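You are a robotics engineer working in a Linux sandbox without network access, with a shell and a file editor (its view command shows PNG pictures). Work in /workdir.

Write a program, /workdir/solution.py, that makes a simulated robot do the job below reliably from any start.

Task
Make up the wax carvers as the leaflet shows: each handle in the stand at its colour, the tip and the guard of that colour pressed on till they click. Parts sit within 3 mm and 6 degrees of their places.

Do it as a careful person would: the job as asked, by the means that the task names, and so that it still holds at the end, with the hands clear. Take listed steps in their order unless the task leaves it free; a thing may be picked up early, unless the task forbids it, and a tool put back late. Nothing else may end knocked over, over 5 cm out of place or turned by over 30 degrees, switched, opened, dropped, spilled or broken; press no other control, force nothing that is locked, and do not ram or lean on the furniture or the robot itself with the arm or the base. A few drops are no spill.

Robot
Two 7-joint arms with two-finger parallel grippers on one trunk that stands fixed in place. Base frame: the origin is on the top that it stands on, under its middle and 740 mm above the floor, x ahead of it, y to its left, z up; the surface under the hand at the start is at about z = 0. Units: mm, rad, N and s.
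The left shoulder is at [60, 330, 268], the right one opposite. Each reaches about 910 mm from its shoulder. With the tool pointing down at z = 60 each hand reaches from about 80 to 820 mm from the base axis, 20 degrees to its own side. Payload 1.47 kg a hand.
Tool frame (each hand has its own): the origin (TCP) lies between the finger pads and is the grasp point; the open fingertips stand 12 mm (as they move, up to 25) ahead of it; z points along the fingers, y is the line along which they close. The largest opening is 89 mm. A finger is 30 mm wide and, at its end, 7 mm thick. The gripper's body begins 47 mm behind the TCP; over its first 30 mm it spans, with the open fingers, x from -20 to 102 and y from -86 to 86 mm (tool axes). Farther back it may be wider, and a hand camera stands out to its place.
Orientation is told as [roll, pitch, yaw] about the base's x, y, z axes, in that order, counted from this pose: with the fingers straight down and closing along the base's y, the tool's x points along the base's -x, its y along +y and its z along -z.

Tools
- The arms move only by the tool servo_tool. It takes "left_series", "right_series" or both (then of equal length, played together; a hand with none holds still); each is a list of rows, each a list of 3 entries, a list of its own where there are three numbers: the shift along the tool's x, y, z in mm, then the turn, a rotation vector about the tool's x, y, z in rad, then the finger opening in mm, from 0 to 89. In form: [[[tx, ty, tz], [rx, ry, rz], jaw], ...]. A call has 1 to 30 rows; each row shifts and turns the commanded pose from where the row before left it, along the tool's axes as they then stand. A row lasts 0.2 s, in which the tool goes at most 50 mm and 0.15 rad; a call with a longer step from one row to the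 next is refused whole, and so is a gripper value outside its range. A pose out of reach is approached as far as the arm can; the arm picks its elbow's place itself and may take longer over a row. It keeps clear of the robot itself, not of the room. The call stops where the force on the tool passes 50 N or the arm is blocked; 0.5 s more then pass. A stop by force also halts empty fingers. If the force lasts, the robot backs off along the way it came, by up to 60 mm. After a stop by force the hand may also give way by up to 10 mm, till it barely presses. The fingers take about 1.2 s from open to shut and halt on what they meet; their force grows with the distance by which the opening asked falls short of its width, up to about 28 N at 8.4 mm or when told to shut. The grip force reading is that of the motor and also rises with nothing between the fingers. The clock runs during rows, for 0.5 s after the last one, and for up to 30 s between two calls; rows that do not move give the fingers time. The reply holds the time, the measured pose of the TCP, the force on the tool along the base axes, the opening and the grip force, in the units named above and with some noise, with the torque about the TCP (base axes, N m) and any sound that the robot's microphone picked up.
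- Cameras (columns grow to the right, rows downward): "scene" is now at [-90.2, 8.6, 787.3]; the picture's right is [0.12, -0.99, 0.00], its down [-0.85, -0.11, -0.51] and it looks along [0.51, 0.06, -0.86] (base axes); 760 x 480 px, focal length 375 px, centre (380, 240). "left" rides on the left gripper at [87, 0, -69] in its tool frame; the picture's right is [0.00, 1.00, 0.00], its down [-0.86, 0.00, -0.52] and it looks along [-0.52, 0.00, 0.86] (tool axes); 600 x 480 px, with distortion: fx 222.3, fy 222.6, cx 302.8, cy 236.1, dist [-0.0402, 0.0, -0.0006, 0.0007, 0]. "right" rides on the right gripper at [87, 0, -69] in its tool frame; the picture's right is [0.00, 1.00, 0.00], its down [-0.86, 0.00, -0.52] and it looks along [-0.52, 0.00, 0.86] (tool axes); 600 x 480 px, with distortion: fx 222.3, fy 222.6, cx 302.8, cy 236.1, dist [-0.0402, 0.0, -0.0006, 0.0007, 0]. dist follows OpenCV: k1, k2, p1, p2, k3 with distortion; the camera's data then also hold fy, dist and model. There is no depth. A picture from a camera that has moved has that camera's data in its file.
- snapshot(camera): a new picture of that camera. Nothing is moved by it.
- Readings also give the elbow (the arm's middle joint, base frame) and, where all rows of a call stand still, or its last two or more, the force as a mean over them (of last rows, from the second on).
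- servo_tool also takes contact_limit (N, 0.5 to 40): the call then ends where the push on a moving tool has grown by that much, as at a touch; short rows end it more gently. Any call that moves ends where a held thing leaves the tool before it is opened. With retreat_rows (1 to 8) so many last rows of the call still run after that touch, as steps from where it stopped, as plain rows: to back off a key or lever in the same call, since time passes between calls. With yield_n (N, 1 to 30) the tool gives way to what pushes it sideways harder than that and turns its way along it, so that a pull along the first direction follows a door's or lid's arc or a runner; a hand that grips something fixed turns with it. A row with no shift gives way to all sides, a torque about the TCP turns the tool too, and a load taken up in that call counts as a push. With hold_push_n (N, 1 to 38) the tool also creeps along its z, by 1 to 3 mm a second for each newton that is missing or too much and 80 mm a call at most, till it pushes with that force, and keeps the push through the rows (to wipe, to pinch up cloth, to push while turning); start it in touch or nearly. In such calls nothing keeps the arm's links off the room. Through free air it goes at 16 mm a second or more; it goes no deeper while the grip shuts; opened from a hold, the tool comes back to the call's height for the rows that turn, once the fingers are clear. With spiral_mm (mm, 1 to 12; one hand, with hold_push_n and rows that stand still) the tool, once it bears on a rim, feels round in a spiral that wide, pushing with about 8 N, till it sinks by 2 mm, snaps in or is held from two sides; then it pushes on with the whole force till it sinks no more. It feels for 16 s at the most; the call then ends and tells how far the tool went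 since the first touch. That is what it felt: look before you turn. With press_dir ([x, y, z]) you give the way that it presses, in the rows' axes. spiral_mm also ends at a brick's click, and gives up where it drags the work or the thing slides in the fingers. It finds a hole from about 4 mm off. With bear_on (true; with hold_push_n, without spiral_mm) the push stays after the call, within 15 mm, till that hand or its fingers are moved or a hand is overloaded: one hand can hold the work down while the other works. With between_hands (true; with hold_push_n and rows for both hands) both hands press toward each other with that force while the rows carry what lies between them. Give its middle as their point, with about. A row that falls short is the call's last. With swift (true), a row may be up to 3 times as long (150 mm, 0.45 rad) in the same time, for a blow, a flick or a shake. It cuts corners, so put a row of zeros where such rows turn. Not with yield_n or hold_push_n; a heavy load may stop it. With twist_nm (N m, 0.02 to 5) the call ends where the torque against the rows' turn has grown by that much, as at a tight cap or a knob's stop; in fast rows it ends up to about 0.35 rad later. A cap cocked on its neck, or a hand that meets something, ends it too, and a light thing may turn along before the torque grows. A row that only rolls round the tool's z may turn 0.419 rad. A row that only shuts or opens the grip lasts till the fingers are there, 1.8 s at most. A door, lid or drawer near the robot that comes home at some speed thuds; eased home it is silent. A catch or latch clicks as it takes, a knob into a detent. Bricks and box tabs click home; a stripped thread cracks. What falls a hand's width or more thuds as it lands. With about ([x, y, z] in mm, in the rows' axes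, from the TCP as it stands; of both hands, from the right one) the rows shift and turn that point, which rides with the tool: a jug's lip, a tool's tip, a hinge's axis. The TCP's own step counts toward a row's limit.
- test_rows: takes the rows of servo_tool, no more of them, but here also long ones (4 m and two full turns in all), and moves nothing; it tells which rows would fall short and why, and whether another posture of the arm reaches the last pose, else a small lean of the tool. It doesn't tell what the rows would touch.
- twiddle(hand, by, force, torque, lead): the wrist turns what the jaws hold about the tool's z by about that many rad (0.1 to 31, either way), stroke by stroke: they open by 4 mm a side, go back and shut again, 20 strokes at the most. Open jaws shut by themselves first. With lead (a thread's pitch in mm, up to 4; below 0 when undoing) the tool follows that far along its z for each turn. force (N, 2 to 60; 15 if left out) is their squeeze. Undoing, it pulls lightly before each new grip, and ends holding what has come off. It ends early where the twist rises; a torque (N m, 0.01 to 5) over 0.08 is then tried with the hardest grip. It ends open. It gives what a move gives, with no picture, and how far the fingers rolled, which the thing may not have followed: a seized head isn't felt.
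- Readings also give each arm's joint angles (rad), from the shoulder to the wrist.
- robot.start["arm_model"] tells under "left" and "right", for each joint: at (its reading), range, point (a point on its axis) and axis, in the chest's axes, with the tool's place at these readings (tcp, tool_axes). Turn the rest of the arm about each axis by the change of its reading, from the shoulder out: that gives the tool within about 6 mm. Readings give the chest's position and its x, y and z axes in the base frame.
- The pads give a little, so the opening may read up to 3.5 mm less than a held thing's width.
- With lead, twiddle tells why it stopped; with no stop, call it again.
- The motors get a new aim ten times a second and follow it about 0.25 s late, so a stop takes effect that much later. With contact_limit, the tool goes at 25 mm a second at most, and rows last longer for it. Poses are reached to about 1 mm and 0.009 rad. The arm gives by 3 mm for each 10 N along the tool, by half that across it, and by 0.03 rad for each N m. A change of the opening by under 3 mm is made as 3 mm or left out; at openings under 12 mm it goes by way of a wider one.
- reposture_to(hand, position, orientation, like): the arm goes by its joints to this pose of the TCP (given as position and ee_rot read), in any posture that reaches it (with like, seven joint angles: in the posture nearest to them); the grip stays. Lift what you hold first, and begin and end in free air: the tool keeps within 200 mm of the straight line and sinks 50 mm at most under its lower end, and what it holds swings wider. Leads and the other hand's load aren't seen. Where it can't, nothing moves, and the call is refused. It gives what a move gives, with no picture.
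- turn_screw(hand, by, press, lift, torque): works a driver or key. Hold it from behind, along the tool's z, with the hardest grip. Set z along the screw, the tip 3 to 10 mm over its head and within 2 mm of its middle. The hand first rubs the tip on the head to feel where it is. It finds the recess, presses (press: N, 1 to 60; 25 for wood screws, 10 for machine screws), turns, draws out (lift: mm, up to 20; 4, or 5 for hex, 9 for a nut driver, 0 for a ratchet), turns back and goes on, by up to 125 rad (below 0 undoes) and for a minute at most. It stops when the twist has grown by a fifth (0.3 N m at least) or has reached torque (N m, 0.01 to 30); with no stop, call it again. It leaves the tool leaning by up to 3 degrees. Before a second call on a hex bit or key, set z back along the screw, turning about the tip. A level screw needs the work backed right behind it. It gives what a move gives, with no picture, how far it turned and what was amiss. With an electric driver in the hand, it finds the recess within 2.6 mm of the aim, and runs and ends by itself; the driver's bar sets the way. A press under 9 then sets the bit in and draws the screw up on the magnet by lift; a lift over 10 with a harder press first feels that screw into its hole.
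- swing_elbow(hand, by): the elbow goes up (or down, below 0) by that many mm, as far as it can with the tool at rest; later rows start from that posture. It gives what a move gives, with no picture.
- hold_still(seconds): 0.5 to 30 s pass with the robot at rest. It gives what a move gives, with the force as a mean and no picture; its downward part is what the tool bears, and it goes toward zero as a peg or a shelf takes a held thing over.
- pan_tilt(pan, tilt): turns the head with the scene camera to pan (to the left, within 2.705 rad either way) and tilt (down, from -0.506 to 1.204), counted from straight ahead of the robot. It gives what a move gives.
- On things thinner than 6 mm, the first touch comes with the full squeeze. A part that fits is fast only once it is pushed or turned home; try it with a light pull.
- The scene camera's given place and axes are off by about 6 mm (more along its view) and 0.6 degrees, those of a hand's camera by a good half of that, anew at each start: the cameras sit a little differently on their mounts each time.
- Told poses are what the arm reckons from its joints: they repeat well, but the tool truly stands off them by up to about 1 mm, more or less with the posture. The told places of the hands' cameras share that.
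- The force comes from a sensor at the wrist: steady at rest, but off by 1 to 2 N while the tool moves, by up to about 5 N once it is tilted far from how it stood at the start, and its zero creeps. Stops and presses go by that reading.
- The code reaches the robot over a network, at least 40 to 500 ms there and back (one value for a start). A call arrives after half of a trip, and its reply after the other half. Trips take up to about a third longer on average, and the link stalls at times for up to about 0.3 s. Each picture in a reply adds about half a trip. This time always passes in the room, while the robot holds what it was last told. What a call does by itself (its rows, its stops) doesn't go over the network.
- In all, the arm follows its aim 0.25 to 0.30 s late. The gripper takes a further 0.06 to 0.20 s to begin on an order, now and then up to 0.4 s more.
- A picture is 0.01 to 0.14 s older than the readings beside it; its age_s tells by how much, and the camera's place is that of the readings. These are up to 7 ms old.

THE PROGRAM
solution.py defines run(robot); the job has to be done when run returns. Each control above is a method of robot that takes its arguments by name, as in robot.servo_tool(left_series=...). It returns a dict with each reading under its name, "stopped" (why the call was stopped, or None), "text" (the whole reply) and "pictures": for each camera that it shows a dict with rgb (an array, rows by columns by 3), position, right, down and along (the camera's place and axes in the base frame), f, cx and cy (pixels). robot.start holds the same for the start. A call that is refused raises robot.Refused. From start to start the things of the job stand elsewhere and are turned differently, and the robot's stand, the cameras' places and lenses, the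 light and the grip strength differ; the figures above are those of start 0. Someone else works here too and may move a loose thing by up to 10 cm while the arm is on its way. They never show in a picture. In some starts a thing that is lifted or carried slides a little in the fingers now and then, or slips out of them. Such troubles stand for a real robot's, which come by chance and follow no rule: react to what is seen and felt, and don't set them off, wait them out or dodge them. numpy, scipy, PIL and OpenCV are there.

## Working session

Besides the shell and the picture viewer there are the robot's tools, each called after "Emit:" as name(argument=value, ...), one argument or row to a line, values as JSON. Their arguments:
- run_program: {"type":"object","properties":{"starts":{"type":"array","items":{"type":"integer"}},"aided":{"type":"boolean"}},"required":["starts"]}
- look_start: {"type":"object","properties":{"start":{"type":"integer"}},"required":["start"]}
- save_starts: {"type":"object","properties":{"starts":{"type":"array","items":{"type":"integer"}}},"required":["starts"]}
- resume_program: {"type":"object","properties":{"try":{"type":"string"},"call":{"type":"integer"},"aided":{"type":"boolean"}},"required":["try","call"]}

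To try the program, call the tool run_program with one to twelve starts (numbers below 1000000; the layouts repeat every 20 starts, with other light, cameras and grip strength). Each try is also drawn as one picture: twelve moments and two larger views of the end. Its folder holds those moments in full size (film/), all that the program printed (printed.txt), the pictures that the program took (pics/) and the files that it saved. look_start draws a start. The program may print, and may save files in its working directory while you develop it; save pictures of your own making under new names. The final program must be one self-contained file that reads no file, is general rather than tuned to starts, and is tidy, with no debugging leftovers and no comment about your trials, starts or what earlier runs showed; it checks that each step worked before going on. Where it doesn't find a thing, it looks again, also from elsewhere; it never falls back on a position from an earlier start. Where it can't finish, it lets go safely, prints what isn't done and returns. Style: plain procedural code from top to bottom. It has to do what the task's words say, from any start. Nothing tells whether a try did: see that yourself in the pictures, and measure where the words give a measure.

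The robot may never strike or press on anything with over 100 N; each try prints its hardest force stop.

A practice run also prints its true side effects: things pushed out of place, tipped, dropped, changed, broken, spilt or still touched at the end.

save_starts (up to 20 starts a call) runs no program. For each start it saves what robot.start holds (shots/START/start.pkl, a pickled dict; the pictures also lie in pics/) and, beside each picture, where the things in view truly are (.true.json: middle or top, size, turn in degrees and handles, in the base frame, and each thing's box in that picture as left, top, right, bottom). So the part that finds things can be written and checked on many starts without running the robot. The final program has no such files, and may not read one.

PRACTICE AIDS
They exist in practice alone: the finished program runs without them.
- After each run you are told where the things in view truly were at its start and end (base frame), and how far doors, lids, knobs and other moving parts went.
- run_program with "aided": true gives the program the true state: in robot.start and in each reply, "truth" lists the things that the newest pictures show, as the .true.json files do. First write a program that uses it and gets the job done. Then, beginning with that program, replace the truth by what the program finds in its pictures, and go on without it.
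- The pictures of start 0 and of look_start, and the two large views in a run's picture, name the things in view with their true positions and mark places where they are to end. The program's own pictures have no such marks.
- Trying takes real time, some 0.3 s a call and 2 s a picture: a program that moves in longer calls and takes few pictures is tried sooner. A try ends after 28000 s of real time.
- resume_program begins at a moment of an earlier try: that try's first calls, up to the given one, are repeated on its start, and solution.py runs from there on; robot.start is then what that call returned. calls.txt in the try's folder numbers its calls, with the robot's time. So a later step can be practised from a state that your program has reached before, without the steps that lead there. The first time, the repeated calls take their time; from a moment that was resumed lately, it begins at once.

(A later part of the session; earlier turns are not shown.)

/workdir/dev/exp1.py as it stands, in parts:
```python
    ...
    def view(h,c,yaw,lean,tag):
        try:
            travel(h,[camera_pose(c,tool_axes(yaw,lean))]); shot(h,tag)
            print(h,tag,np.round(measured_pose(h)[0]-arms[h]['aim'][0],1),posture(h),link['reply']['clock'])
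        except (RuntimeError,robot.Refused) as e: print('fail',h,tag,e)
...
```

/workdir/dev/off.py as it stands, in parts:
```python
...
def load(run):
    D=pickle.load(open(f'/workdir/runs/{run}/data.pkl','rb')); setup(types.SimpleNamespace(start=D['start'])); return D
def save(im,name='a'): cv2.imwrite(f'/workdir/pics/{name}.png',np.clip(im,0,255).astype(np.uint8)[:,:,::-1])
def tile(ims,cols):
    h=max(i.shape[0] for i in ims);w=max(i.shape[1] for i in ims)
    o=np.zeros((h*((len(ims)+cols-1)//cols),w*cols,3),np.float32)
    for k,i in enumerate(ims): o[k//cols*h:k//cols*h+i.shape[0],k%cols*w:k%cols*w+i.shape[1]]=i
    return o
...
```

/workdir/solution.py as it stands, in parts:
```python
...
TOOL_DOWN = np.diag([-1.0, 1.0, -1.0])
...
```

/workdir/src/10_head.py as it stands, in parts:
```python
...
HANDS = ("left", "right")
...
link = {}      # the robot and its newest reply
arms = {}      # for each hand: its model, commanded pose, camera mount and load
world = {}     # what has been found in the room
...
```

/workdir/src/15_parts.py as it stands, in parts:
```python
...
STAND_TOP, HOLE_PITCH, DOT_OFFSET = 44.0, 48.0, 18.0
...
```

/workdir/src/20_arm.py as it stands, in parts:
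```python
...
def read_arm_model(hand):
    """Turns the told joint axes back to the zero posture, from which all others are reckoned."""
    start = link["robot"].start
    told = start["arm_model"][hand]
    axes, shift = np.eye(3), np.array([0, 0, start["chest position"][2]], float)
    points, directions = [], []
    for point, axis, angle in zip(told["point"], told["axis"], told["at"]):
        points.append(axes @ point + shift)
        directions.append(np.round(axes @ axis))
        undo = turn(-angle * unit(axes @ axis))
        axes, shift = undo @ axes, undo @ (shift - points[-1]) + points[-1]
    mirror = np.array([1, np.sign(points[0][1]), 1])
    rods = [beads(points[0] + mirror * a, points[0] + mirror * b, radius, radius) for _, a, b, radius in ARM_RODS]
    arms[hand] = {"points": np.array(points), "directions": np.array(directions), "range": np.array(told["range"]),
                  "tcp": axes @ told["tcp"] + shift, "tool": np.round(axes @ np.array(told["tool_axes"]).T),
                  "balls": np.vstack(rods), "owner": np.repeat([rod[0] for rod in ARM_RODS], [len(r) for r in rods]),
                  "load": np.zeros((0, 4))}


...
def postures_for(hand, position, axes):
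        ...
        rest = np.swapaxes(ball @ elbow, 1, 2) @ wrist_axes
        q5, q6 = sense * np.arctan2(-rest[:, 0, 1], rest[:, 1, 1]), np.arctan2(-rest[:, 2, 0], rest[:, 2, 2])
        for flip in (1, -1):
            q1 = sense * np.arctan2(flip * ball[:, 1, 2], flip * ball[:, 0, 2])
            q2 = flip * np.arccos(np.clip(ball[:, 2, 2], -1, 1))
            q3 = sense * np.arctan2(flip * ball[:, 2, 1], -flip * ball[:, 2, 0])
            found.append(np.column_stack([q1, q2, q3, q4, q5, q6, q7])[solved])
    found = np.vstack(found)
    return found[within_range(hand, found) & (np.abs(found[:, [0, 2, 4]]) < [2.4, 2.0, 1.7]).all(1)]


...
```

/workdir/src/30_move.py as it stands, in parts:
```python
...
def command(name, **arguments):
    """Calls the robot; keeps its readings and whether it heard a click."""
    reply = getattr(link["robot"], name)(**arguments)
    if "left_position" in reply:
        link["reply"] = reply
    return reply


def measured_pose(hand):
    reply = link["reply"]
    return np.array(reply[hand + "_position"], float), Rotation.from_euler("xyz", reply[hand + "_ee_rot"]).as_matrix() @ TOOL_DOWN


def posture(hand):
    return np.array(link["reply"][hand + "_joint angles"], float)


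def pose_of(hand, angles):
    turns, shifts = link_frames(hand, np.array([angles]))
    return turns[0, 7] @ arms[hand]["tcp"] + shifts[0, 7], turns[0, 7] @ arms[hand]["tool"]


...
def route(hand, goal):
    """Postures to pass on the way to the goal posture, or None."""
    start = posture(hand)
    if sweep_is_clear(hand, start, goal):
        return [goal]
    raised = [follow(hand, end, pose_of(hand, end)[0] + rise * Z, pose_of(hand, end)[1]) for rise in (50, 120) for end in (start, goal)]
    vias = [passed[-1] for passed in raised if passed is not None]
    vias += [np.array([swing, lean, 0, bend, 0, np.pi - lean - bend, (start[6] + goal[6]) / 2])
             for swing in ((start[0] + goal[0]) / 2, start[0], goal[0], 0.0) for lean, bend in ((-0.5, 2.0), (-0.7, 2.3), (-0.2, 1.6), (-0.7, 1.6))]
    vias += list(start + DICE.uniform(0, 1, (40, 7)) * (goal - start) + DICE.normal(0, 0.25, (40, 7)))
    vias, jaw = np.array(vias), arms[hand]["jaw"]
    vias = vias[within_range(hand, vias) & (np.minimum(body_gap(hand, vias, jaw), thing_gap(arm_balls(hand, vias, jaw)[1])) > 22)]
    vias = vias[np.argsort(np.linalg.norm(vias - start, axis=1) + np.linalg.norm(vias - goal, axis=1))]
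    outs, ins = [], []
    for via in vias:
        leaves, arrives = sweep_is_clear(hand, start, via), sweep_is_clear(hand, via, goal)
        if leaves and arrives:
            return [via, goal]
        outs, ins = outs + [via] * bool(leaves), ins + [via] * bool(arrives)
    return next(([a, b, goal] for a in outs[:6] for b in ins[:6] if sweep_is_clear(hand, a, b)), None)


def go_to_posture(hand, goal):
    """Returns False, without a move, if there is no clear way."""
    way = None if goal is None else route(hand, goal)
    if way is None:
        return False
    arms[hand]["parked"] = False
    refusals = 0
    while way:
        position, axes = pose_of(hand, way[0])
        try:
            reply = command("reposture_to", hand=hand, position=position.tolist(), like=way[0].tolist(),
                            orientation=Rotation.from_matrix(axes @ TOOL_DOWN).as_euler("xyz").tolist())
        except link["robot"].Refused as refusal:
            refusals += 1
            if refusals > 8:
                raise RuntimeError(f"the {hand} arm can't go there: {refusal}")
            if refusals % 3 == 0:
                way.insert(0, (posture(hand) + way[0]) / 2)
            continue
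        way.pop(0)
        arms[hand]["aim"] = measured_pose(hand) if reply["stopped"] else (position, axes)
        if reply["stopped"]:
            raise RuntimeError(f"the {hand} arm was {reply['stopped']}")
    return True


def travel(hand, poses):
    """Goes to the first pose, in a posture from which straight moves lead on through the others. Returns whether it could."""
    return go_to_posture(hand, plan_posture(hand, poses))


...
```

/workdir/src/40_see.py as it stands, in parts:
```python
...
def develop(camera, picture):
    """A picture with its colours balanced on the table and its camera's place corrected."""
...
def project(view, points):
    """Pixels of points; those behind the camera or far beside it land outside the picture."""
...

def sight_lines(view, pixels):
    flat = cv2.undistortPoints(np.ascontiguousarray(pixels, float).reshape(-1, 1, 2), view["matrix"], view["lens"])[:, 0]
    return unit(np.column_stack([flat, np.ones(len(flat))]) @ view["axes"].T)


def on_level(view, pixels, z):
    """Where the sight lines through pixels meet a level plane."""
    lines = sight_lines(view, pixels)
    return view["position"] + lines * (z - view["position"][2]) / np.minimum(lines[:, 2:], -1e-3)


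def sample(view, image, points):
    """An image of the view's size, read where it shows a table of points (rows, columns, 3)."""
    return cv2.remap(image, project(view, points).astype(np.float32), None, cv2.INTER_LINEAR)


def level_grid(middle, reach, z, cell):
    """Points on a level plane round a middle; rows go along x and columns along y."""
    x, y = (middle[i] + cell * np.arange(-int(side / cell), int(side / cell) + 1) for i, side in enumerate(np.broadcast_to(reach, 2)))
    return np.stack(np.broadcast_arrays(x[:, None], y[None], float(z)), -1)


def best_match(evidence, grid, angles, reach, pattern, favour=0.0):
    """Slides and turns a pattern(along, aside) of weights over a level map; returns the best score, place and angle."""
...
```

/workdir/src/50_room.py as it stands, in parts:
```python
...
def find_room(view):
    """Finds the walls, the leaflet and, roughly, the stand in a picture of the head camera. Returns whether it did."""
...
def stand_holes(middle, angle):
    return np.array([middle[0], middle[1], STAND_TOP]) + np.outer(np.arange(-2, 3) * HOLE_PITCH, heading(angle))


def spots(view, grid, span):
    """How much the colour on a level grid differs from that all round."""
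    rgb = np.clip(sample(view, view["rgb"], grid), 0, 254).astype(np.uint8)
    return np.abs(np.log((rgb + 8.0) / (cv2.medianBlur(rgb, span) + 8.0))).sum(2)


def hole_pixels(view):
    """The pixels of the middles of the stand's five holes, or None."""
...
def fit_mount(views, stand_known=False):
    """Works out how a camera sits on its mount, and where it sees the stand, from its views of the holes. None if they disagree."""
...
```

```bash
cd /workdir && cat src/50_room.py dev/aid.py dev/explib.py dev/exp7.py dev/off.py
```

```text
# ---------------------------------------------------------------- the room and the stand

def find_room(view):
    """Finds the walls, the leaflet and, roughly, the stand in a picture of the head camera. Returns whether it did."""
    grid = level_grid((380, 0), (520, 1000), 0, 4)
    table = sample(view, share(view, "table"), grid)
    labels, _ = ndimage.label(ndimage.binary_opening(table > 0.5, iterations=2))
    top = grid[np.isin(labels, np.flatnonzero(np.bincount(labels.ravel()) > 1500)[1:])]
    if len(top) == 0:
        return False
    back, left = np.percentile(top[:, :2], 99.8, axis=0)
    world["solids"].update({"back wall": np.array([[-1, 0, 0, 10 - back]]), "left wall": np.array([[0, -1, 0, 10 - left]])})

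    tops = level_grid((300, 0), (280, 450), STAND_TOP, 3)
    wood = sample(view, share(view, "wood") - share(view, "table"), tops)
    score, middle, angle = best_match(wood, tops, np.radians(np.arange(50, 131, 4)), 150, slab_pattern(250, 72, 12))
    world["stand"] = {"middle": middle, "angle": angle}
    world["solids"]["stand"] = block(middle, angle, 290, 90, STAND_TOP)

    def foot_pattern(along, aside):
        near = (np.abs(along) < LEAFLET_WIDTH / 2 + 40) & (np.abs(aside) < 24)
        return near * np.where((np.abs(along) < LEAFLET_WIDTH / 2) & (aside < 0), 1.0, -1.0)
    behind = (grid[..., 0] > middle[0] + 60) & (grid[..., 0] < back - 80) & (np.abs(grid[..., 1] - middle[1]) < 300)
    sheet, foot, angle = best_match(-table, grid, np.radians(np.arange(66, 115, 2)), 260, foot_pattern, behind - 1.0)
    if sheet > 0.4:
        row, away = heading(angle), heading(angle - np.pi / 2)
        face = Z * np.sin(LEAFLET_LEAN) - away * np.cos(LEAFLET_LEAN)
        world["solids"]["leaflet"] = np.array([[*face, face @ foot + 6], [*row, row @ foot + LEAFLET_WIDTH / 2 + 8],
                                               [*-row, LEAFLET_WIDTH / 2 + 8 - row @ foot], [*Z, LEAFLET_HEIGHT], [*away, away @ foot + 200]])
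    link["dbg"] = (score, sheet, foot, angle, back, left)
    return score > 0.9


def stand_holes(middle, angle):
    return np.array([middle[0], middle[1], STAND_TOP]) + np.outer(np.arange(-2, 3) * HOLE_PITCH, heading(angle))


def spots(view, grid, span):
    """How much the colour on a level grid differs from that all round."""
    rgb = np.clip(sample(view, view["rgb"], grid), 0, 254).astype(np.uint8)
    return np.abs(np.log((rgb + 8.0) / (cv2.medianBlur(rgb, span) + 8.0))).sum(2)


def hole_pixels(view):
    """The pixels of the middles of the stand's five holes, or None."""
    def pattern(along, aside):
        beside = np.abs(along) - np.clip(np.round(np.abs(along) / HOLE_PITCH), 0, 2) * HOLE_PITCH
        edge = np.minimum(np.hypot(beside, aside), np.hypot(beside, aside - DOT_OFFSET)) - 6.5
        return np.clip(-edge, -1, 1) * (edge < 4)
    stand = world["stand"]
    grid = level_grid(stand["middle"], (110, 180), STAND_TOP, 1.5)
    near = np.linalg.norm(grid - stand["middle"], axis=-1) < 50
    score, middle, angle = best_match(np.minimum(spots(view, grid, 19), 1), grid, stand["angle"] + np.radians(np.arange(-5, 5.1, 1)), 110, pattern, near - 1.0)
    if score < 0.25:
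        return None
    holes = stand_holes(middle, angle)
    for hole in holes:
        for _ in range(3):
            patch = level_grid(hole, 11, STAND_TOP, 0.25)
            rgb, radius = sample(view, view["rgb"], patch), np.linalg.norm(patch - hole, axis=-1)
            differs = np.linalg.norm(rgb - np.median(rgb[(radius > 9) & (radius < 11)], axis=0), axis=-1)
            labels, count = ndimage.label((differs > 0.5 * np.percentile(differs[radius < 6], 80)) & (radius < 9.5))
            if count:
                hole[:] = patch[ndimage.binary_fill_holes(labels == 1 + np.argmax(np.bincount(labels.ravel())[1:]))].mean(0)
    return project(view, holes)


def fit_mount(views, stand_known=False):
    """Works out how a camera sits on its mount, and where it sees the stand, from its views of the holes. None if they disagree."""
    seen = [(view, pixels) for view, pixels in ((view, hole_pixels(view)) for view in views) if pixels is not None]
    stand = world["stand"]
    rough = np.r_[stand["middle"][:2], stand["angle"]]

    def misses(guess):
        holes = stand_holes(guess[:2], guess[2])
        return np.r_[np.ravel([project(remounted(view, guess[3:]), holes) - pixels for view, pixels in seen]),
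                     guess[3:] * 0.3 / [4, 4, 8, 0.008, 0.008, 0.008], (guess[:3] - rough) * [1, 1, 100] * (10 if stand_known else 0.001)]
    if len(seen) < (1 if stand_known else 3):
        return None
    fit = least_squares(misses, np.r_[rough, np.zeros(6)], loss="soft_l1", f_scale=0.4, x_scale=[1, 1, 0.01, 1, 1, 1, 0.005, 0.005, 0.005])
    link["dbg"] = (len(seen), np.percentile(np.abs(fit.fun[:-9]), [50, 75, 95]))
    return fit.x if np.percentile(np.abs(fit.fun[:-9]), 75) < 0.8 else None


def calibrate(hand):
    """Looks at the stand from several sides to learn the hand camera's true place and the stand's. Returns the views."""
    views = []
    for distance, swing in ((165, 0), (190, 1.3), (190, -1.3), (330, 0), (230, 0.7), (230, -0.7), (260, 1.8), (260, -1.8)):
        view = look_at(hand, world["stand"]["middle"], distance, swing)
        views += [view] if view else []
        fit = fit_mount(views) if len(views) >= 4 else None
        if fit is not None:
            world["mounts"][hand], arms[hand]["holes"] = fit[3:], stand_holes(fit[:2], fit[2])
            world["stand"].update(middle=arms[hand]["holes"][2], angle=fit[2])
            world["solids"]["stand"] = block(fit[:2], fit[2], 254, 64, STAND_TOP)
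            return [remounted(view, fit[3:]) for view in views]
    raise RuntimeError(f"the {hand} camera doesn't find the stand's holes")


def read_dots(views):
    """Which hole goes with which colour, from the dots in front of the holes."""
    stand = world["stand"]
    dots = stand_holes(stand["middle"], stand["angle"]) + DOT_OFFSET * heading(stand["angle"] + np.pi / 2)
    patches = np.array([level_grid(dot, 2.5, STAND_TOP, 1.25).reshape(-1, 3) for dot in dots])
    hues = np.hstack([cv2.cvtColor((sample(view, view["rgb"], patches) / 255) ** 2.2, cv2.COLOR_RGB2HSV)[..., 0] for view in views])
    off = np.array([np.median(np.abs((hues - LOOKS[colour][0] + 180) % 360 - 180), axis=1) / LOOKS[colour][1] for colour in COLOURS])
    order = linear_sum_assignment(off)[1]
    if off[np.arange(5), order].max() > 2:
        raise RuntimeError("the stand's colour dots can't be read")
    world["hole"] = dict(zip(COLOURS, order))

import pickle
def setup(robot):
    link.clear(); arms.clear(); world.clear()
    link.update(robot=robot, reply=robot.start)
    if 'arm_model' not in robot.start: robot.start['arm_model']=pickle.load(open('/workdir/shots/1/start.pkl','rb'))['arm_model']
    world.update(parts={}, solids={"table": np.array([[0, 0, 1, 0.0]])}, casts={}, mounts={})
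    for h in HANDS:
        read_arm_model(h); arms[h].update(aim=measured_pose(h), jaw=89.0)
NAMES=dict(ball='red',needle='brown',loop='yellow',hook='blue',spoon='purple')
def truth(cam='scene'):
    return link['robot'].snapshot(camera=cam)['truth']
def brief(r=None):
    r=r or link['reply']
    print('   |', ' | '.join(l for l in r['text'].split('\n') if not any(k in l for k in('joint','elbow','chest','head pan','ee_rot'))))
def leaflet_solid(front, angle):
    n=heading(angle); s=heading(angle+np.pi/2); lean=np.radians(25)
    face=-n*np.cos(lean)+Z*np.sin(lean)
    return np.array([[*face, face@front],[*s,s@front+210],[*-s,-s@front+210],[0,0,1,267],[*n,n@front+195]])
def camera_pose(camera_position, axes):
    return np.asarray(camera_position,float)-axes@np.array([87,0,-69.]), axes
def tool_axes(yaw, lean=0.0):
    """yaw: heading of the camera's side; lean: the camera's side is lowered (fingers swing to the camera's side when below 0)"""
    return frame(heading(yaw), -Z) @ turn(lean*Y)
def short(h,tag=''):
    r=link['reply']
    print(tag,h,'p',r[h+'_position'],'rot',r[h+'_ee_rot'],'F',r[h+'_ft_force'],'T',r[h+'_ft_torque'],'w',r[h+'_width'],'t',r['clock'],'stop',r['stopped'])
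    extra=[l for l in r['text'].split('\n') if not any(k in l for k in('joint','elbow','chest','head pan','ee_rot','_position','_ft_','_width','_grip_force','clock'))]
    if extra: print('     ',' | '.join(extra))
def tr(cam,key):
    for t in truth(cam):
        if key in t['name']: print('   T',cam,t['name'],t['centre'],t['yaw'],t['tilt'],t['foot_top_z'])
def pick_lying(h,foot,axis,s,side,depth,jaw):
    axes=frame(side*axis,-Z); p=foot+s*axis+depth*Z
    set_jaw(h,jaw); travel(h,[(p+70*Z,axes),(p,axes)]); snap(h)
    glide(h,p+15*Z,axes); glide(h,p,axes,contact_limit=8); short(h,'down')
    set_jaw(h,0); short(h,'shut'); glide(h,p+80*Z); short(h,'up'); snap(h)
    return axes.T@(foot-p), axes.T@axis
def hand_over(g,foot_g,axis_g,grip,jaw,perp):
    t=OTHER[g]; sg=1 if g=='left' else -1; c=np.sqrt(.5)
    a=np.array([0,-sg*c,c]); zg=np.array([0,-sg*c,-c]); P=np.array([310,0,280.])
    ga=frame(a*axis_g[0],zg); gp=P-ga@(foot_g+grip*axis_g)
    ta=frame(X if perp else zg,-a)
    print('gap',gap_to_balls(placed(np.vstack([palm_balls(),finger_balls(jaw)]),P,ta),placed(np.vstack([palm_balls(),finger_balls(15)]),gp,ga)))
    travel(g,[(gp,ga),(gp-50*zg,ga)]); short(g,'present')
    set_jaw(t,jaw)
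    travel(t,[(P+70*a,ta)]); snap(t); snap(g); snap('scene')
    print(link['robot'].test_rows(**{t+'_series':rows_between(arms[t]['aim'],(P,ta),jaw,30)})['text'])
    glide(t,P+40*a,ta); glide(t,P,ta,contact_limit=6); short(t,'at'); snap(t); snap(g)
    set_jaw(t,0); short(t,'shut'); short(g,'giver')
    set_jaw(g,jaw+5); short(t,'released'); glide(g,gp-50*zg); snap(g); snap(t)
    park(g); return t

def room1():
    st=np.array([295,49.5,44])
    world['solids'].update(stand=block(st,np.pi/2,290,64,46),left=np.array([[0,-1,0,-(st[1]+570)]]),back=np.array([[-1,0,0,-(st[0]+425)]]),
        leaflet=leaflet_solid(np.array([st[0]+195,st[1]-25,0]),0.05))
    return st
def keep(cam,tag):
    r=link['robot'].snapshot(camera=cam); DATA.append(dict(tag=tag,cam=cam,pic=r['pictures'][cam],truth=r['truth'],reply={k:v for k,v in link['reply'].items() if k not in('pictures','truth')}))
    pickle.dump(dict(data=DATA,start=link['robot'].start),open('data.pkl','wb'))
    return r['truth']
DATA=[]
def show(T,key,near=None):
    for t in T:
        if key in t['name'] and (near is None or np.linalg.norm(np.array(t['centre'][:2])-near[:2])<20): print('   T',t['name'],t['centre'],t['yaw'],t['tilt'],t['foot_top_z'])
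def look_from(h,cam,target,up=Z):
    al=unit(target-cam); ri=unit(np.cross(al,up)); dn=np.cross(al,ri)
    C=np.array([[0,1,0],[-0.855,0,-0.519],[-0.519,0,0.855]]).T
    ax=Rotation.from_matrix(np.column_stack([ri,dn,al])@C.T).as_matrix()
    return camera_pose(cam,ax)
def run(robot):
    setup(robot)
    data=[]; tag=['']
    raw=robot.snapshot
    def snapshot(camera):
        r=raw(camera=camera); data.append(dict(tag=tag[0],cam=camera,pic=r['pictures'][camera],truth=r['truth'],reply={k:v for k,v in link['reply'].items() if k not in('pictures','truth')})); return r
    class R:
        def __getattr__(s,n): return snapshot if n=='snapshot' else getattr(robot,n)
    link['robot']=R()
    try:
        assert find_room(develop('scene',robot.start['pictures']['scene']))
        world['solids']['clutter']=np.array([[0,0,1,50.]])
        for h in HANDS: park(h)
        tag[0]='parked'; snap('scene')
        for h,sg in zip(HANDS,(1,-1)):
            tag[0]='stand'; calibrate(h); print(h,world['stand']['middle'].round(1),world['mounts'][h].round(3),link['dbg'])
            tag[0]='survey'
            for p in ((330,190*sg,0),(300,390*sg,0)):
                if look_at(h,np.array(p,float),330,0,0.25) is None: print('no survey',p)
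            park(h)
        things={(t['name'],tuple(t['centre'])) for d in data for t in d['truth']}
        G=sorted(c for n,c in things if n=='tip guard'); H=sorted(c for n,c in things if n.endswith('handle')); P=sorted(c for n,c in things if n.endswith(' tip'))
        print(len(G),len(H),len(P))
        tag[0]='close'
        for h,cs in (('left',H[2:3]),('right',G[::2]+P[2:3])):
            for c in cs:
                for sw in (0.6,-0.6):
                    if look_at(h,np.array(c,float),155,sw) is None: print('no close',c)
            park(h)
    finally:
        pickle.dump(dict(data=data,start=robot.start,mounts=world['mounts'],stand=world.get('stand')),open('data.pkl','wb'))
import sys,pickle,types,time,glob
for f in sorted(glob.glob('/workdir/src/*.py')): exec(compile(open(f).read(),f,'exec'))
exec(open('/workdir/dev/aid.py').read())
np.set_printoptions(precision=2,suppress=True,linewidth=200)
def load(run):
    D=pickle.load(open(f'/workdir/runs/{run}/data.pkl','rb')); setup(types.SimpleNamespace(start=D['start'])); return D
def save(im,name='a'): cv2.imwrite(f'/workdir/pics/{name}.png',np.clip(im,0,255).astype(np.uint8)[:,:,::-1])
def tile(ims,cols):
    h=max(i.shape[0] for i in ims);w=max(i.shape[1] for i in ims)
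    o=np.zeros((h*((len(ims)+cols-1)//cols),w*cols,3),np.float32)
    for k,i in enumerate(ims): o[k//cols*h:k//cols*h+i.shape[0],k%cols*w:k%cols*w+i.shape[1]]=i
    return o
def shot(s):
    S=pickle.load(open(f'/workdir/shots/{s}/start.pkl','rb')); setup(types.SimpleNamespace(start=S)); return S
```

```bash
cd /workdir && cat > /tmp/a.py <<'E'
exec(open('/workdir/dev/off.py').read())
D=load('014_start26')
print([(d['tag'],d['cam']) for d in D['data']])
ims=[d['pic']['rgb'] for d in D['data'] if d['tag']=='stand']
save(cv2.resize(tile(ims,4),None,fx=.7,fy=.7,interpolation=cv2.INTER_AREA))
E
python3 /tmp/a.py; cat runs/014_start26/printed.txt | tail -5; cat runs/014_start24/printed.txt | tail -5
```

```text
[('parked', 'scene'), ('stand', 'left'), ('stand', 'left'), ('stand', 'left'), ('stand', 'left'), ('survey', 'left'), ('survey', 'left'), ('stand', 'right'), ('stand', 'right'), ('stand', 'right'), ('stand', 'right'), ('stand', 'right'), ('stand', 'right'), ('stand', 'right'), ('stand', 'right')]
    tag[0]='stand'; calibrate(h); print(h,world['stand']['middle'].round(1),world['mounts'][h].round(3),link['dbg'])
                    ~~~~~~~~~^^^
  File "solution.py", line 620, in calibrate
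    raise RuntimeError(f"the {hand} camera doesn't find the stand's holes")
RuntimeError: the right camera doesn't find the stand's holes
  File "solution.py", line 363, in travel
    return go_to_posture(hand, plan_posture(hand, poses))
  File "solution.py", line 350, in go_to_posture
    raise RuntimeError(f"the {hand} arm can't go there: {refusal}")
RuntimeError: the left arm can't go there: it found no way there; nothing moved
```

View /workdir/pics/a.png

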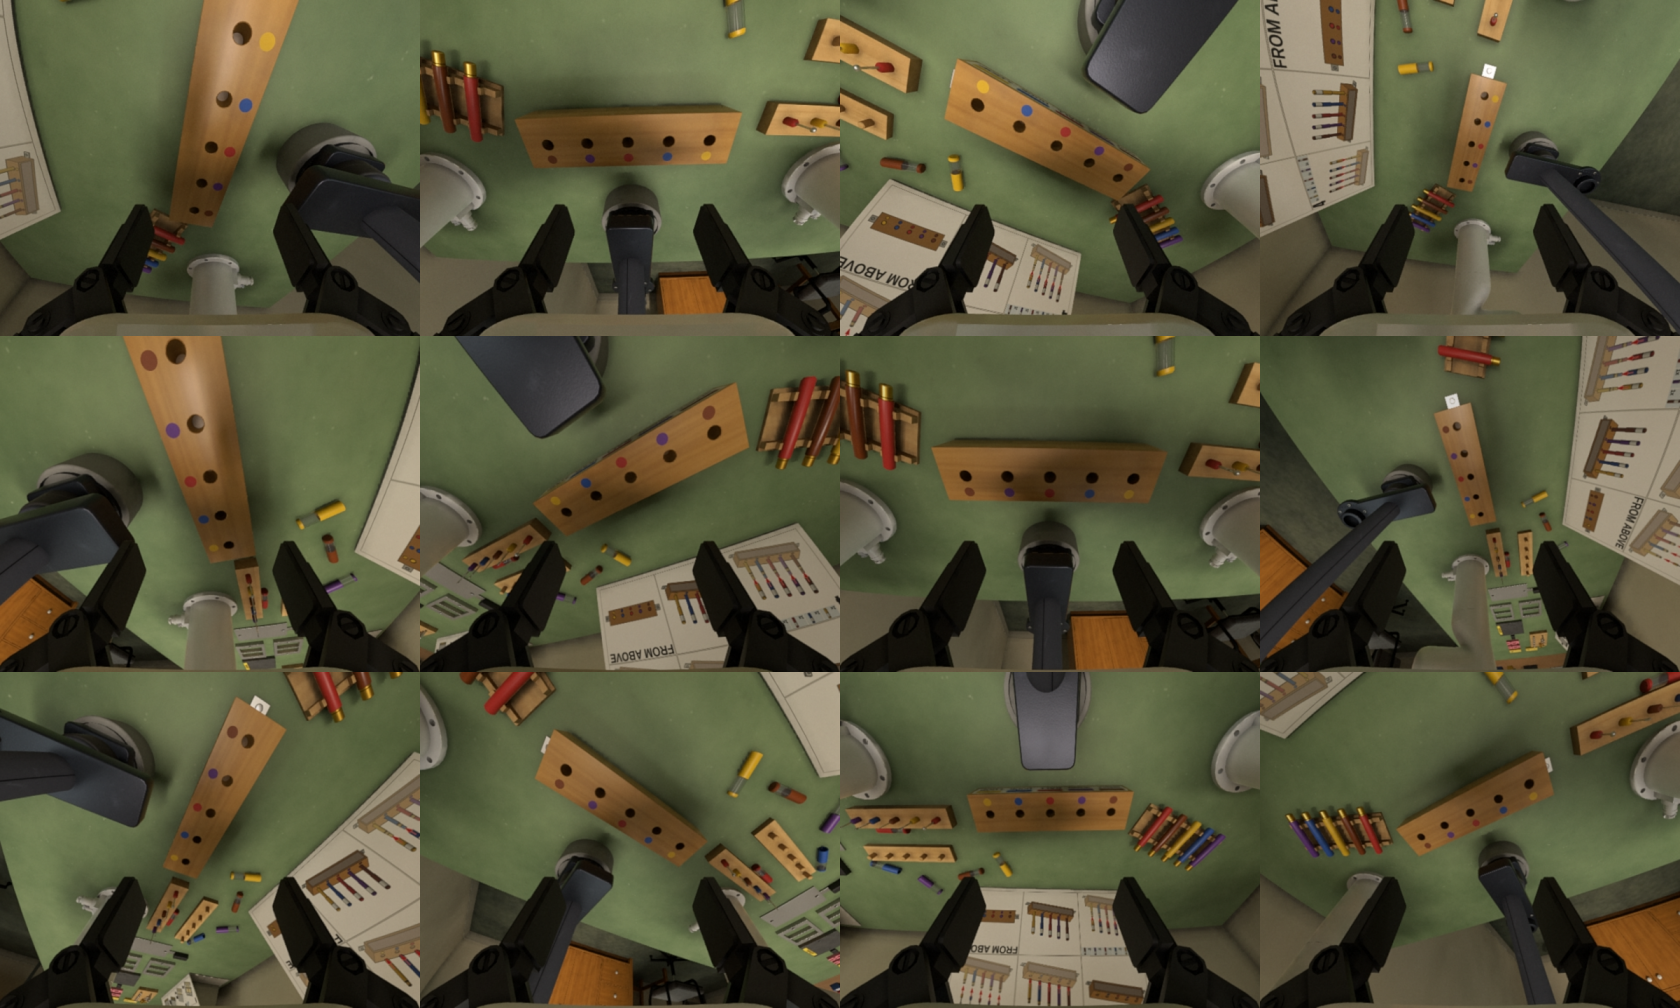

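```bash
cd /workdir && cat dev/t_cal.py; cat > /tmp/a.py <<'E'
exec(open('/workdir/dev/off.py').read())
D=load('014_start26')
find_room(develop('scene',D['start']['pictures']['scene']))
print(world['stand'],D['stand'])
world['stand']=D['stand']
V=[develop(d['cam'],d['pic']) for d in D['data'] if d['tag']=='stand' and d['cam']=='right']
ims=[]
for v in V:
    px=hole_pixels(v)
    print(None if px is None else on_level(v,px,44)[:,:2].round(1).tolist())
    g=level_grid(world['stand']['middle'],(45,130),44,0.5)
    im=sample(v,v['rgb'],g).copy()
    if px is not None:
        for p in on_level(v,px,44):
            cv2.circle(im,(int(round((p[1]-g[0,0,1])*2)),int(round((p[0]-g[0,0,0])*2))),14,(255,255,255),1)
    ims.append(im)
print(fit_mount(V),link['dbg'])
save(tile(ims,2)*1.4)
E
python3 /tmp/a.py
```

```text
exec(open('/workdir/dev/off.py').read())
for run in ('005_start0','005_start1','005_start6','005_start16'):
    D=load(run); find_room(develop('scene',D['start']['pictures']['scene'])); rough=dict(world['stand'])
    for h in HANDS:
        world['stand']=dict(rough)
        V=[develop(h,d['pic']) for d in D['data'] if d['cam']==h and d['tag'].startswith('stand')]
        t=time.time(); f=fit_mount(V); print(run,h,len(V),link['dbg'],None if f is None else (f[:2],np.degrees(f[2]).round(2),f[3:6],np.degrees(f[6:])),round(time.time()-t,1))
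        if f is not None:
            st=dict(middle=np.r_[f[:2],44],angle=f[2]); world['stand']=st; read_dots([remounted(v,f[3:]) for v in V]); print('  ',[int(i) for i in world['hole'].values()])
    world['stand']=st
    f=fit_mount([develop('scene',D['data'][0]['pic'])],True); print('  scene',link['dbg'],None if f is None else (f[3:6],np.degrees(f[6:])))
{'middle': array([144.,  -6.,  44.]), 'angle': np.float64(1.5707963267948966)} {'middle': array([144.98,  -0.21,  44.  ]), 'angle': np.float64(1.5751256189813183)}
None
[[146.5, -56.4], [146.9, -4.8], [146.9, 47.0], [147.0, 98.5], [133.8, 141.1]]
[[138.9, -135.4], [141.6, -99.6], [141.7, -48.1], [141.6, 3.3], [141.2, 54.8]]
[[139.5, -102.9], [140.0, -52.7], [140.2, -2.8], [139.8, 46.5], [139.4, 96.9]]
[[143.2, -107.5], [143.4, -56.0], [143.5, -5.1], [144.0, 45.8], [144.2, 97.0]]
[[139.9, -100.8], [140.1, -50.0], [140.0, 0.8], [140.4, 51.6], [140.5, 102.6]]
[[148.8, -104.9], [148.9, -54.6], [149.2, -4.0], [149.3, 46.5], [149.4, 97.2]]
[[143.7, -95.6], [143.8, -45.2], [143.7, 5.2], [143.7, 55.9], [143.7, 106.7]]
None (7, array([ 1.24,  8.38, 45.13]))
```

View /workdir/pics/a.png

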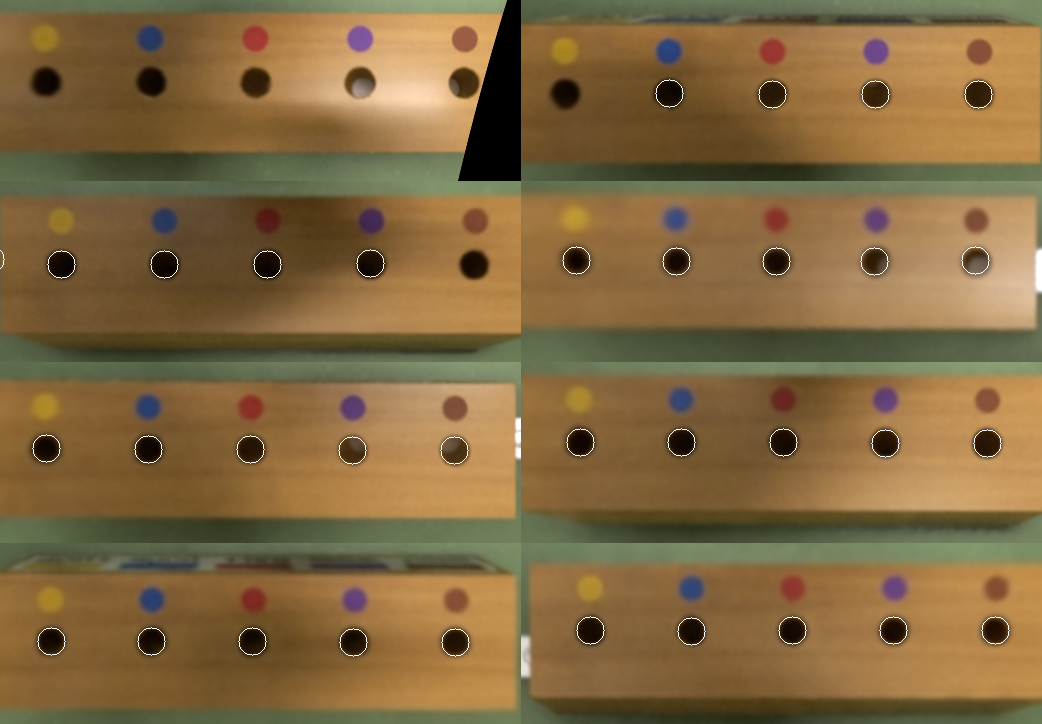

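```bash
cd /workdir && tail -14 runs/014_start24/calls.txt | cut -c1-330; tail -4 runs/014_start25/calls.txt | cut -c1-330; cat > /tmp/a.py <<'E'
exec(open('/workdir/dev/off.py').read())
for r in ('014_start24','014_start25'):
    D=load(r)
    for d in D['data'][-3:]: print(d['tag'],d['reply']['left_joint angles'],d['reply']['left_position'],d['reply']['left_ee_rot'])
print(arms['left']['range'])
E
python3 /tmp/a.py
```

```text
18 27.5 s snapshot
19 29.9 s reposture_to
20 30.0 s snapshot
21 33.9 s reposture_to
22 34.0 s snapshot
23 36.4 s reposture_to
24 36.5 s snapshot
25 38.5 s reposture_to
26 38.7 s snapshot
27 40.3 s reposture_to
28 40.4 s snapshot
29 42.6 s reposture_to
30 44.5 s reposture_to
31 46.1 s reposture_to
31 52.4 s reposture_to
32 52.6 s snapshot
33 57.1 s reposture_to
34 57.3 s snapshot
stand [-0.108, -0.548, 0.005, 1.749, 0.0, 1.901, -0.005] [327.5, 357.2, 498.0] [-0.002, 0.039, -3.042]
survey [-0.108, -0.548, 0.005, 1.749, 0.0, 1.902, -0.005] [327.6, 357.0, 498.0] [-0.002, 0.038, -3.042]
survey [-0.108, -0.548, 0.005, 1.749, 0.0, 1.901, -0.005] [327.6, 357.1, 498.0] [-0.002, 0.039, -3.042]
survey [-0.101, -0.55, 0.003, 1.749, -0.002, 1.901, 0.0] [327.5, 356.7, 498.0] [-0.001, 0.04, -3.042]
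close [2.398, 1.705, -2.002, 3.007, 1.166, 1.761, -0.225] [248.9, 273.3, 98.4] [0.005, 0.0, -2.747]
close [2.299, 1.738, -2.004, 3.023, 1.162, 1.787, -1.143] [249.3, 296.2, 97.8] [0.002, 0.003, 2.73]
[[-3.05  3.05]
 [-2.02  2.06]
 [-3.05  3.05]
 [-0.05  3.16]
 [-3.05  3.05]
 [-1.66  3.11]
 [-3.05  3.05]]
```

```bash
cd /workdir && python3 - <<'E'
import re
p='src/50_room.py'; s=open(p).read()
s=s.replace('''    grid = level_grid(stand["middle"], (110, 180), STAND_TOP, 1.5)
    near = np.linalg.norm(grid - stand["middle"], axis=-1) < 50
    score, middle, angle = best_match(np.minimum(spots(view, grid, 19), 1), grid, stand["angle"] + np.radians(np.arange(-5, 5.1, 1)), 110, pattern, near - 1.0)
    if score < 0.25:
        return None
    holes = stand_holes(middle, angle)
    for hole in holes:
        for _ in range(3):
            patch = level_grid(hole, 11, STAND_TOP, 0.25)
''','''    matches = []
    for level in STAND_TOP + np.array([0, -7, 7, -14, 14]):
        grid = level_grid(stand["middle"], (90, 170), level, 1.5)
        near = np.linalg.norm(grid - stand["middle"], axis=-1) < 50
        matches.append(best_match(np.minimum(spots(view, grid, 19), 1), grid, stand["angle"] + np.radians(np.arange(-4.5, 4.6, 1.5)),
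                                  (40, 110), pattern, near - 1.0))
    score, middle, angle = max(matches, key=lambda match: match[0])
    holes = stand_holes(middle, angle) + (middle[2] - STAND_TOP) * Z
    if score < 0.25 or not in_picture(view, holes, 14).all():
        return None
    for hole in holes:
        for _ in range(3):
            patch = level_grid(hole, 11, hole[2], 0.25)
''')
s=s.replace("((165, 0), (190, 1.3), (190, -1.3), (330, 0), (230, 0.7), (230, -0.7), (260, 1.8), (260, -1.8))","((200, 0), (180, 1.3), (180, -1.3), (330, 0), (230, 0.7), (230, -0.7), (260, 1.8), (260, -1.8))")
open(p,'w').write(s)
p='src/40_see.py'; s=open(p).read()
s=s.replace('''def sight_lines(''','''def in_picture(view, points, margin=3):
    pixels = project(view, points)
    return ((pixels > margin) & (pixels < np.array(view["rgb"].shape[1::-1]) - margin)).all(-1)


def sight_lines(''')
open(p,'w').write(s)
E
cat > dev/t_cal.py <<'E'
exec(open('/workdir/dev/off.py').read())
for run in sys.argv[1:]:
    D=load(run); find_room(develop('scene',D['start']['pictures']['scene'])); rough=dict(world['stand'])
    for h in HANDS:
        world['stand']=dict(rough)
        V=[develop(h,d['pic']) for d in D['data'] if d['cam']==h and d['tag'].startswith('stand')][:4]
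        if not V: continue
        t=time.time(); f=fit_mount(V); print(run,h,len(V),link['dbg'],None if f is None else (f[:2],np.degrees(f[2]).round(2),f[3:6],np.degrees(f[6:])),round(time.time()-t,1))
E
python3 dev/t_cal.py 014_start2{0,1,2,3,4,5,6,7,8,9} | sed 's/array//g;s/np.float64//g'
cat > /tmp/a.py <<'E'
exec(open('/workdir/dev/off.py').read())
for r in ('007_start1','012_start1'):
    D=pickle.load(open(f'/workdir/runs/{r}/data.pkl','rb'))
    print([(i,d['tag'],d['cam']) for i,d in enumerate(D['data'])])
E
python3 /tmp/a.py
```

```text
014_start20 left 4 (4, ([0.07, 0.18, 0.28])) (([245.71,  -0.17]), (90.26), ([ 3.14, -0.1 , -4.73]), ([-0.01,  0.1 , -0.23])) 0.5
014_start20 right 4 (4, ([0.09, 0.18, 0.33])) (([245.43,  -0.12]), (90.1), ([ 2.94, -3.21, -5.97]), ([-0.09, -0.24, -0.02])) 0.5
014_start21 left 4 (4, ([0.12, 0.22, 0.39])) (([295.39,  49.65]), (90.11), ([ 1.57,  2.12, -3.43]), ([ 0.15,  0.06, -0.02])) 0.5
014_start21 right 4 (4, ([0.07, 0.14, 0.23])) (([295.28,  49.75]), (90.49), ([ 0.54, -3.07,  0.46]), ([-0.14,  0.68, -0.47])) 0.5
014_start22 left 4 (4, ([0.11, 0.21, 0.29])) (([295.01,  50.19]), (89.9), ([ 1.01, -0.06, -0.88]), ([0.17, 0.05, 0.3 ])) 0.5
014_start22 right 4 (4, ([0.09, 0.17, 0.44])) (([295.56,  49.81]), (90.63), ([-0.66, -1.31,  1.6 ]), ([-0.17,  0.51, -0.33])) 0.5
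014_start23 left 4 (4, ([0.11, 0.18, 0.4 ])) (([294.65, -50.17]), (90.13), ([1.48, 2.82, 4.58]), ([-0.01,  0.31, -0.16])) 0.5
014_start23 right 4 (4, ([0.06, 0.1 , 0.18])) (([295.28, -49.83]), (89.92), ([ 2.22, -0.48, -5.31]), ([-0.25,  0.01,  0.18])) 0.5
014_start24 left 4 (4, ([0.18, 0.24, 0.46])) (([295.19,  -0.25]), (90.08), ([2.26, 2.04, 2.02]), ([-0.16,  0.02, -0.24])) 0.5
014_start24 right 4 (4, ([0.13, 0.16, 0.43])) (([295.03,   0.45]), (90.4), ([ 3.19, -1.54,  2.69]), ([-0.38,  0.19, -0.09])) 0.5
014_start25 left 4 (4, ([0.09, 0.17, 0.37])) (([194.51,  49.82]), (90.17), ([-2.27, -0.95,  2.87]), ([-0.39, -0.  ,  0.24])) 0.5
014_start25 right 4 (4, ([0.12, 0.22, 0.42])) (([194.37,  49.81]), (90.32), ([2.11, 1.25, 2.9 ]), ([-0.34,  0.36, -0.11])) 0.5
014_start26 left 4 (4, ([0.18, 0.34, 0.77])) (([144.98,  -0.22]), (90.24), ([-1.46, -6.24,  5.84]), ([-0.19,  0.13,  0.03])) 0.5
014_start26 right 4 (4, ([0.14, 0.3 , 0.54])) (([145.15,   0.03]), (90.46), ([ 2.29, -4.82, 11.35]), ([ 0.14,  0.38, -0.38])) 0.5
014_start27 left 4 (4, ([0.12, 0.16, 0.23])) (([294.47,  49.67]), (90.04), ([-1.67, -1.74,  7.17]), ([ 0.  ,  0.04, -0.13])) 0.5
014_start27 right 4 (4, ([0.12, 0.2 , 0.41])) (([294.72,  49.84]), (90.67), ([1.22, 0.87, 1.63]), ([-0.34, -0.03, -0.45])) 0.5
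014_start28 left 4 (4, ([0.16, 0.33, 0.58])) (([195.83, 149.23]), (90.41), ([1.18, 1.83, 4.19]), ([-0.12,  0.59, -0.39])) 0.5
014_start28 right 4 (4, ([0.1 , 0.18, 0.35])) (([194.62, 148.71]), (90.07), ([-0.37, -0.2 ,  0.29]), ([ 0.05, -0.21, -0.05])) 0.5
014_start29 left 4 (4, ([0.14, 0.22, 0.64])) (([195.  ,   0.12]), (90.04), ([-1.05,  2.29,  2.23]), ([ 0.12,  0.01, -0.08])) 0.5
014_start29 right 4 (4, ([0.08, 0.19, 0.41])) (([194.8 ,   0.64]), (90.2), ([1.69, 1.35, 4.51]), ([-0.4 ,  0.25, -0.29])) 0.5
[(0, 'above tip', 'left'), (1, 'over tip', 'left'), (2, 'held', 'left'), (3, 'side tip', 'right'), (4, 'own tip', 'left'), (5, 'touch', 'right'), (6, 'p10', 'right'), (7, 'p25', 'right'), (8, 'p36', 'right'), (9, 'done', 'right')]
[(0, 'held', 'right'), (1, 'own', 'left'), (2, 'above', 'right'), (3, 'touch', 'right'), (4, 'push10', 'right'), (5, 'push20', 'right'), (6, 'push36', 'right'), (7, 'done', 'right'), (8, 'clear', 'right')]
```

```bash
cd /workdir && cat > /tmp/a.py <<'E'
exec(open('/workdir/dev/off.py').read())
A=pickle.load(open(f'/workdir/runs/007_start1/data.pkl','rb'))['data']
B=pickle.load(open(f'/workdir/runs/012_start1/data.pkl','rb'))['data']
ims=[d['pic']['rgb'][120:400,160:440] for d in (A[3],A[4],A[9],B[0],B[1],B[2])]
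save(cv2.resize(tile(ims,3),None,fx=1.8,fy=1.8,interpolation=cv2.INTER_CUBIC))
E
python3 /tmp/a.py
```

```text
(no output)
```

View /workdir/pics/a.png

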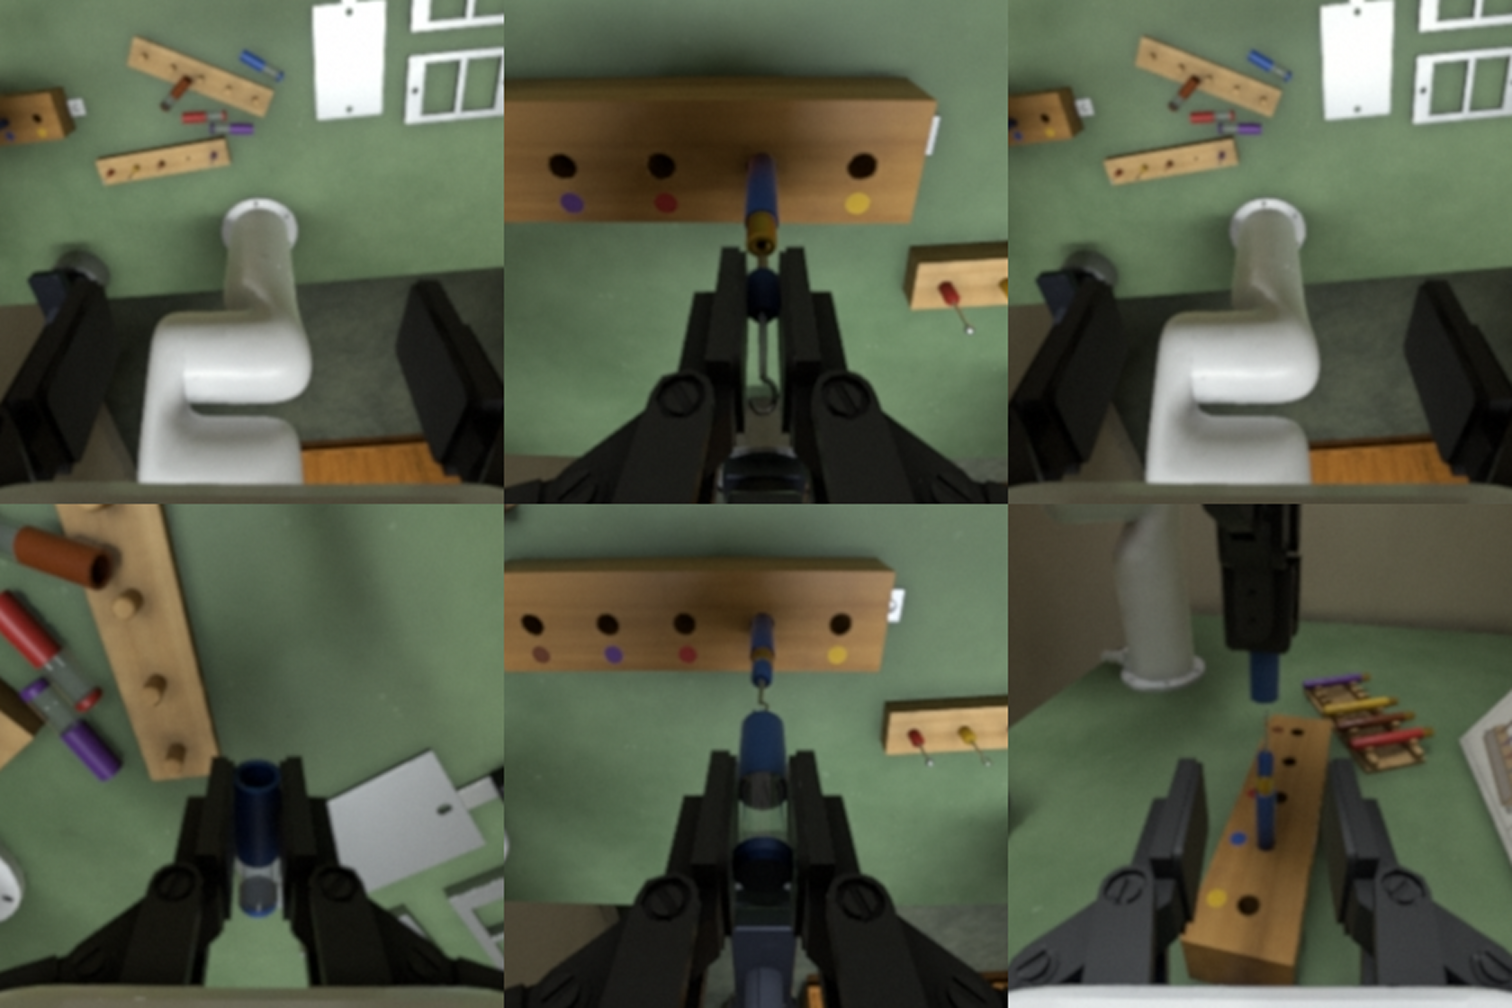

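```bash
cd /workdir && python3 - <<'E'
p='src/20_arm.py'; s=open(p).read()
s=s.replace("< [2.4, 2.0, 1.7]).all(1)]","< [2.3, 1.5, 1.7]).all(1) & (found[:, 1] < 1.35)]")
s=s.replace('''"load": np.zeros((0, 4))}''','''"load": np.zeros((0, 4)), "trail": []}''')
open(p,'w').write(s)
p='src/30_move.py'; s=open(p).read()
s=s.replace('''    vias = [passed[-1] for passed in raised if passed is not None]
''','''    vias = [passed[-1] for passed in raised if passed is not None] + arms[hand]["trail"][-4:]
''')
a=s.index('def go_to_posture'); b=s.index('def travel')
s=s[:a]+'''def go_to_posture(hand, goal):
    """Returns whether the arm found a clear way there."""
    way = None if goal is None else route(hand, goal)
    if way is None:
        return False
    refusals = 0
    while way:
        position, axes = pose_of(hand, way[0])
        try:
            reply = command("reposture_to", hand=hand, position=position.tolist(), like=way[0].tolist(),
                            orientation=Rotation.from_matrix(axes @ TOOL_DOWN).as_euler("xyz").tolist())
        except link["robot"].Refused:
            refusals += 1
            if refusals > 5:
                return False
            if refusals % 2 == 0:
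                way.insert(0, (posture(hand) + way[0]) / 2)
            continue
        arms[hand]["trail"].append(way.pop(0))
        arms[hand].update(parked=False, aim=measured_pose(hand) if reply["stopped"] else (position, axes))
        if reply["stopped"]:
            raise RuntimeError(f"the {hand} arm was {reply['stopped']}")
    return True


'''+s[b:]
open(p,'w').write(s)
E
cat src/[1-5]*.py dev/aid.py dev/exp7.py > solution.py; python3 -c "import ast;ast.parse(open('/workdir/solution.py').read())"
```

```text
(no output)
```

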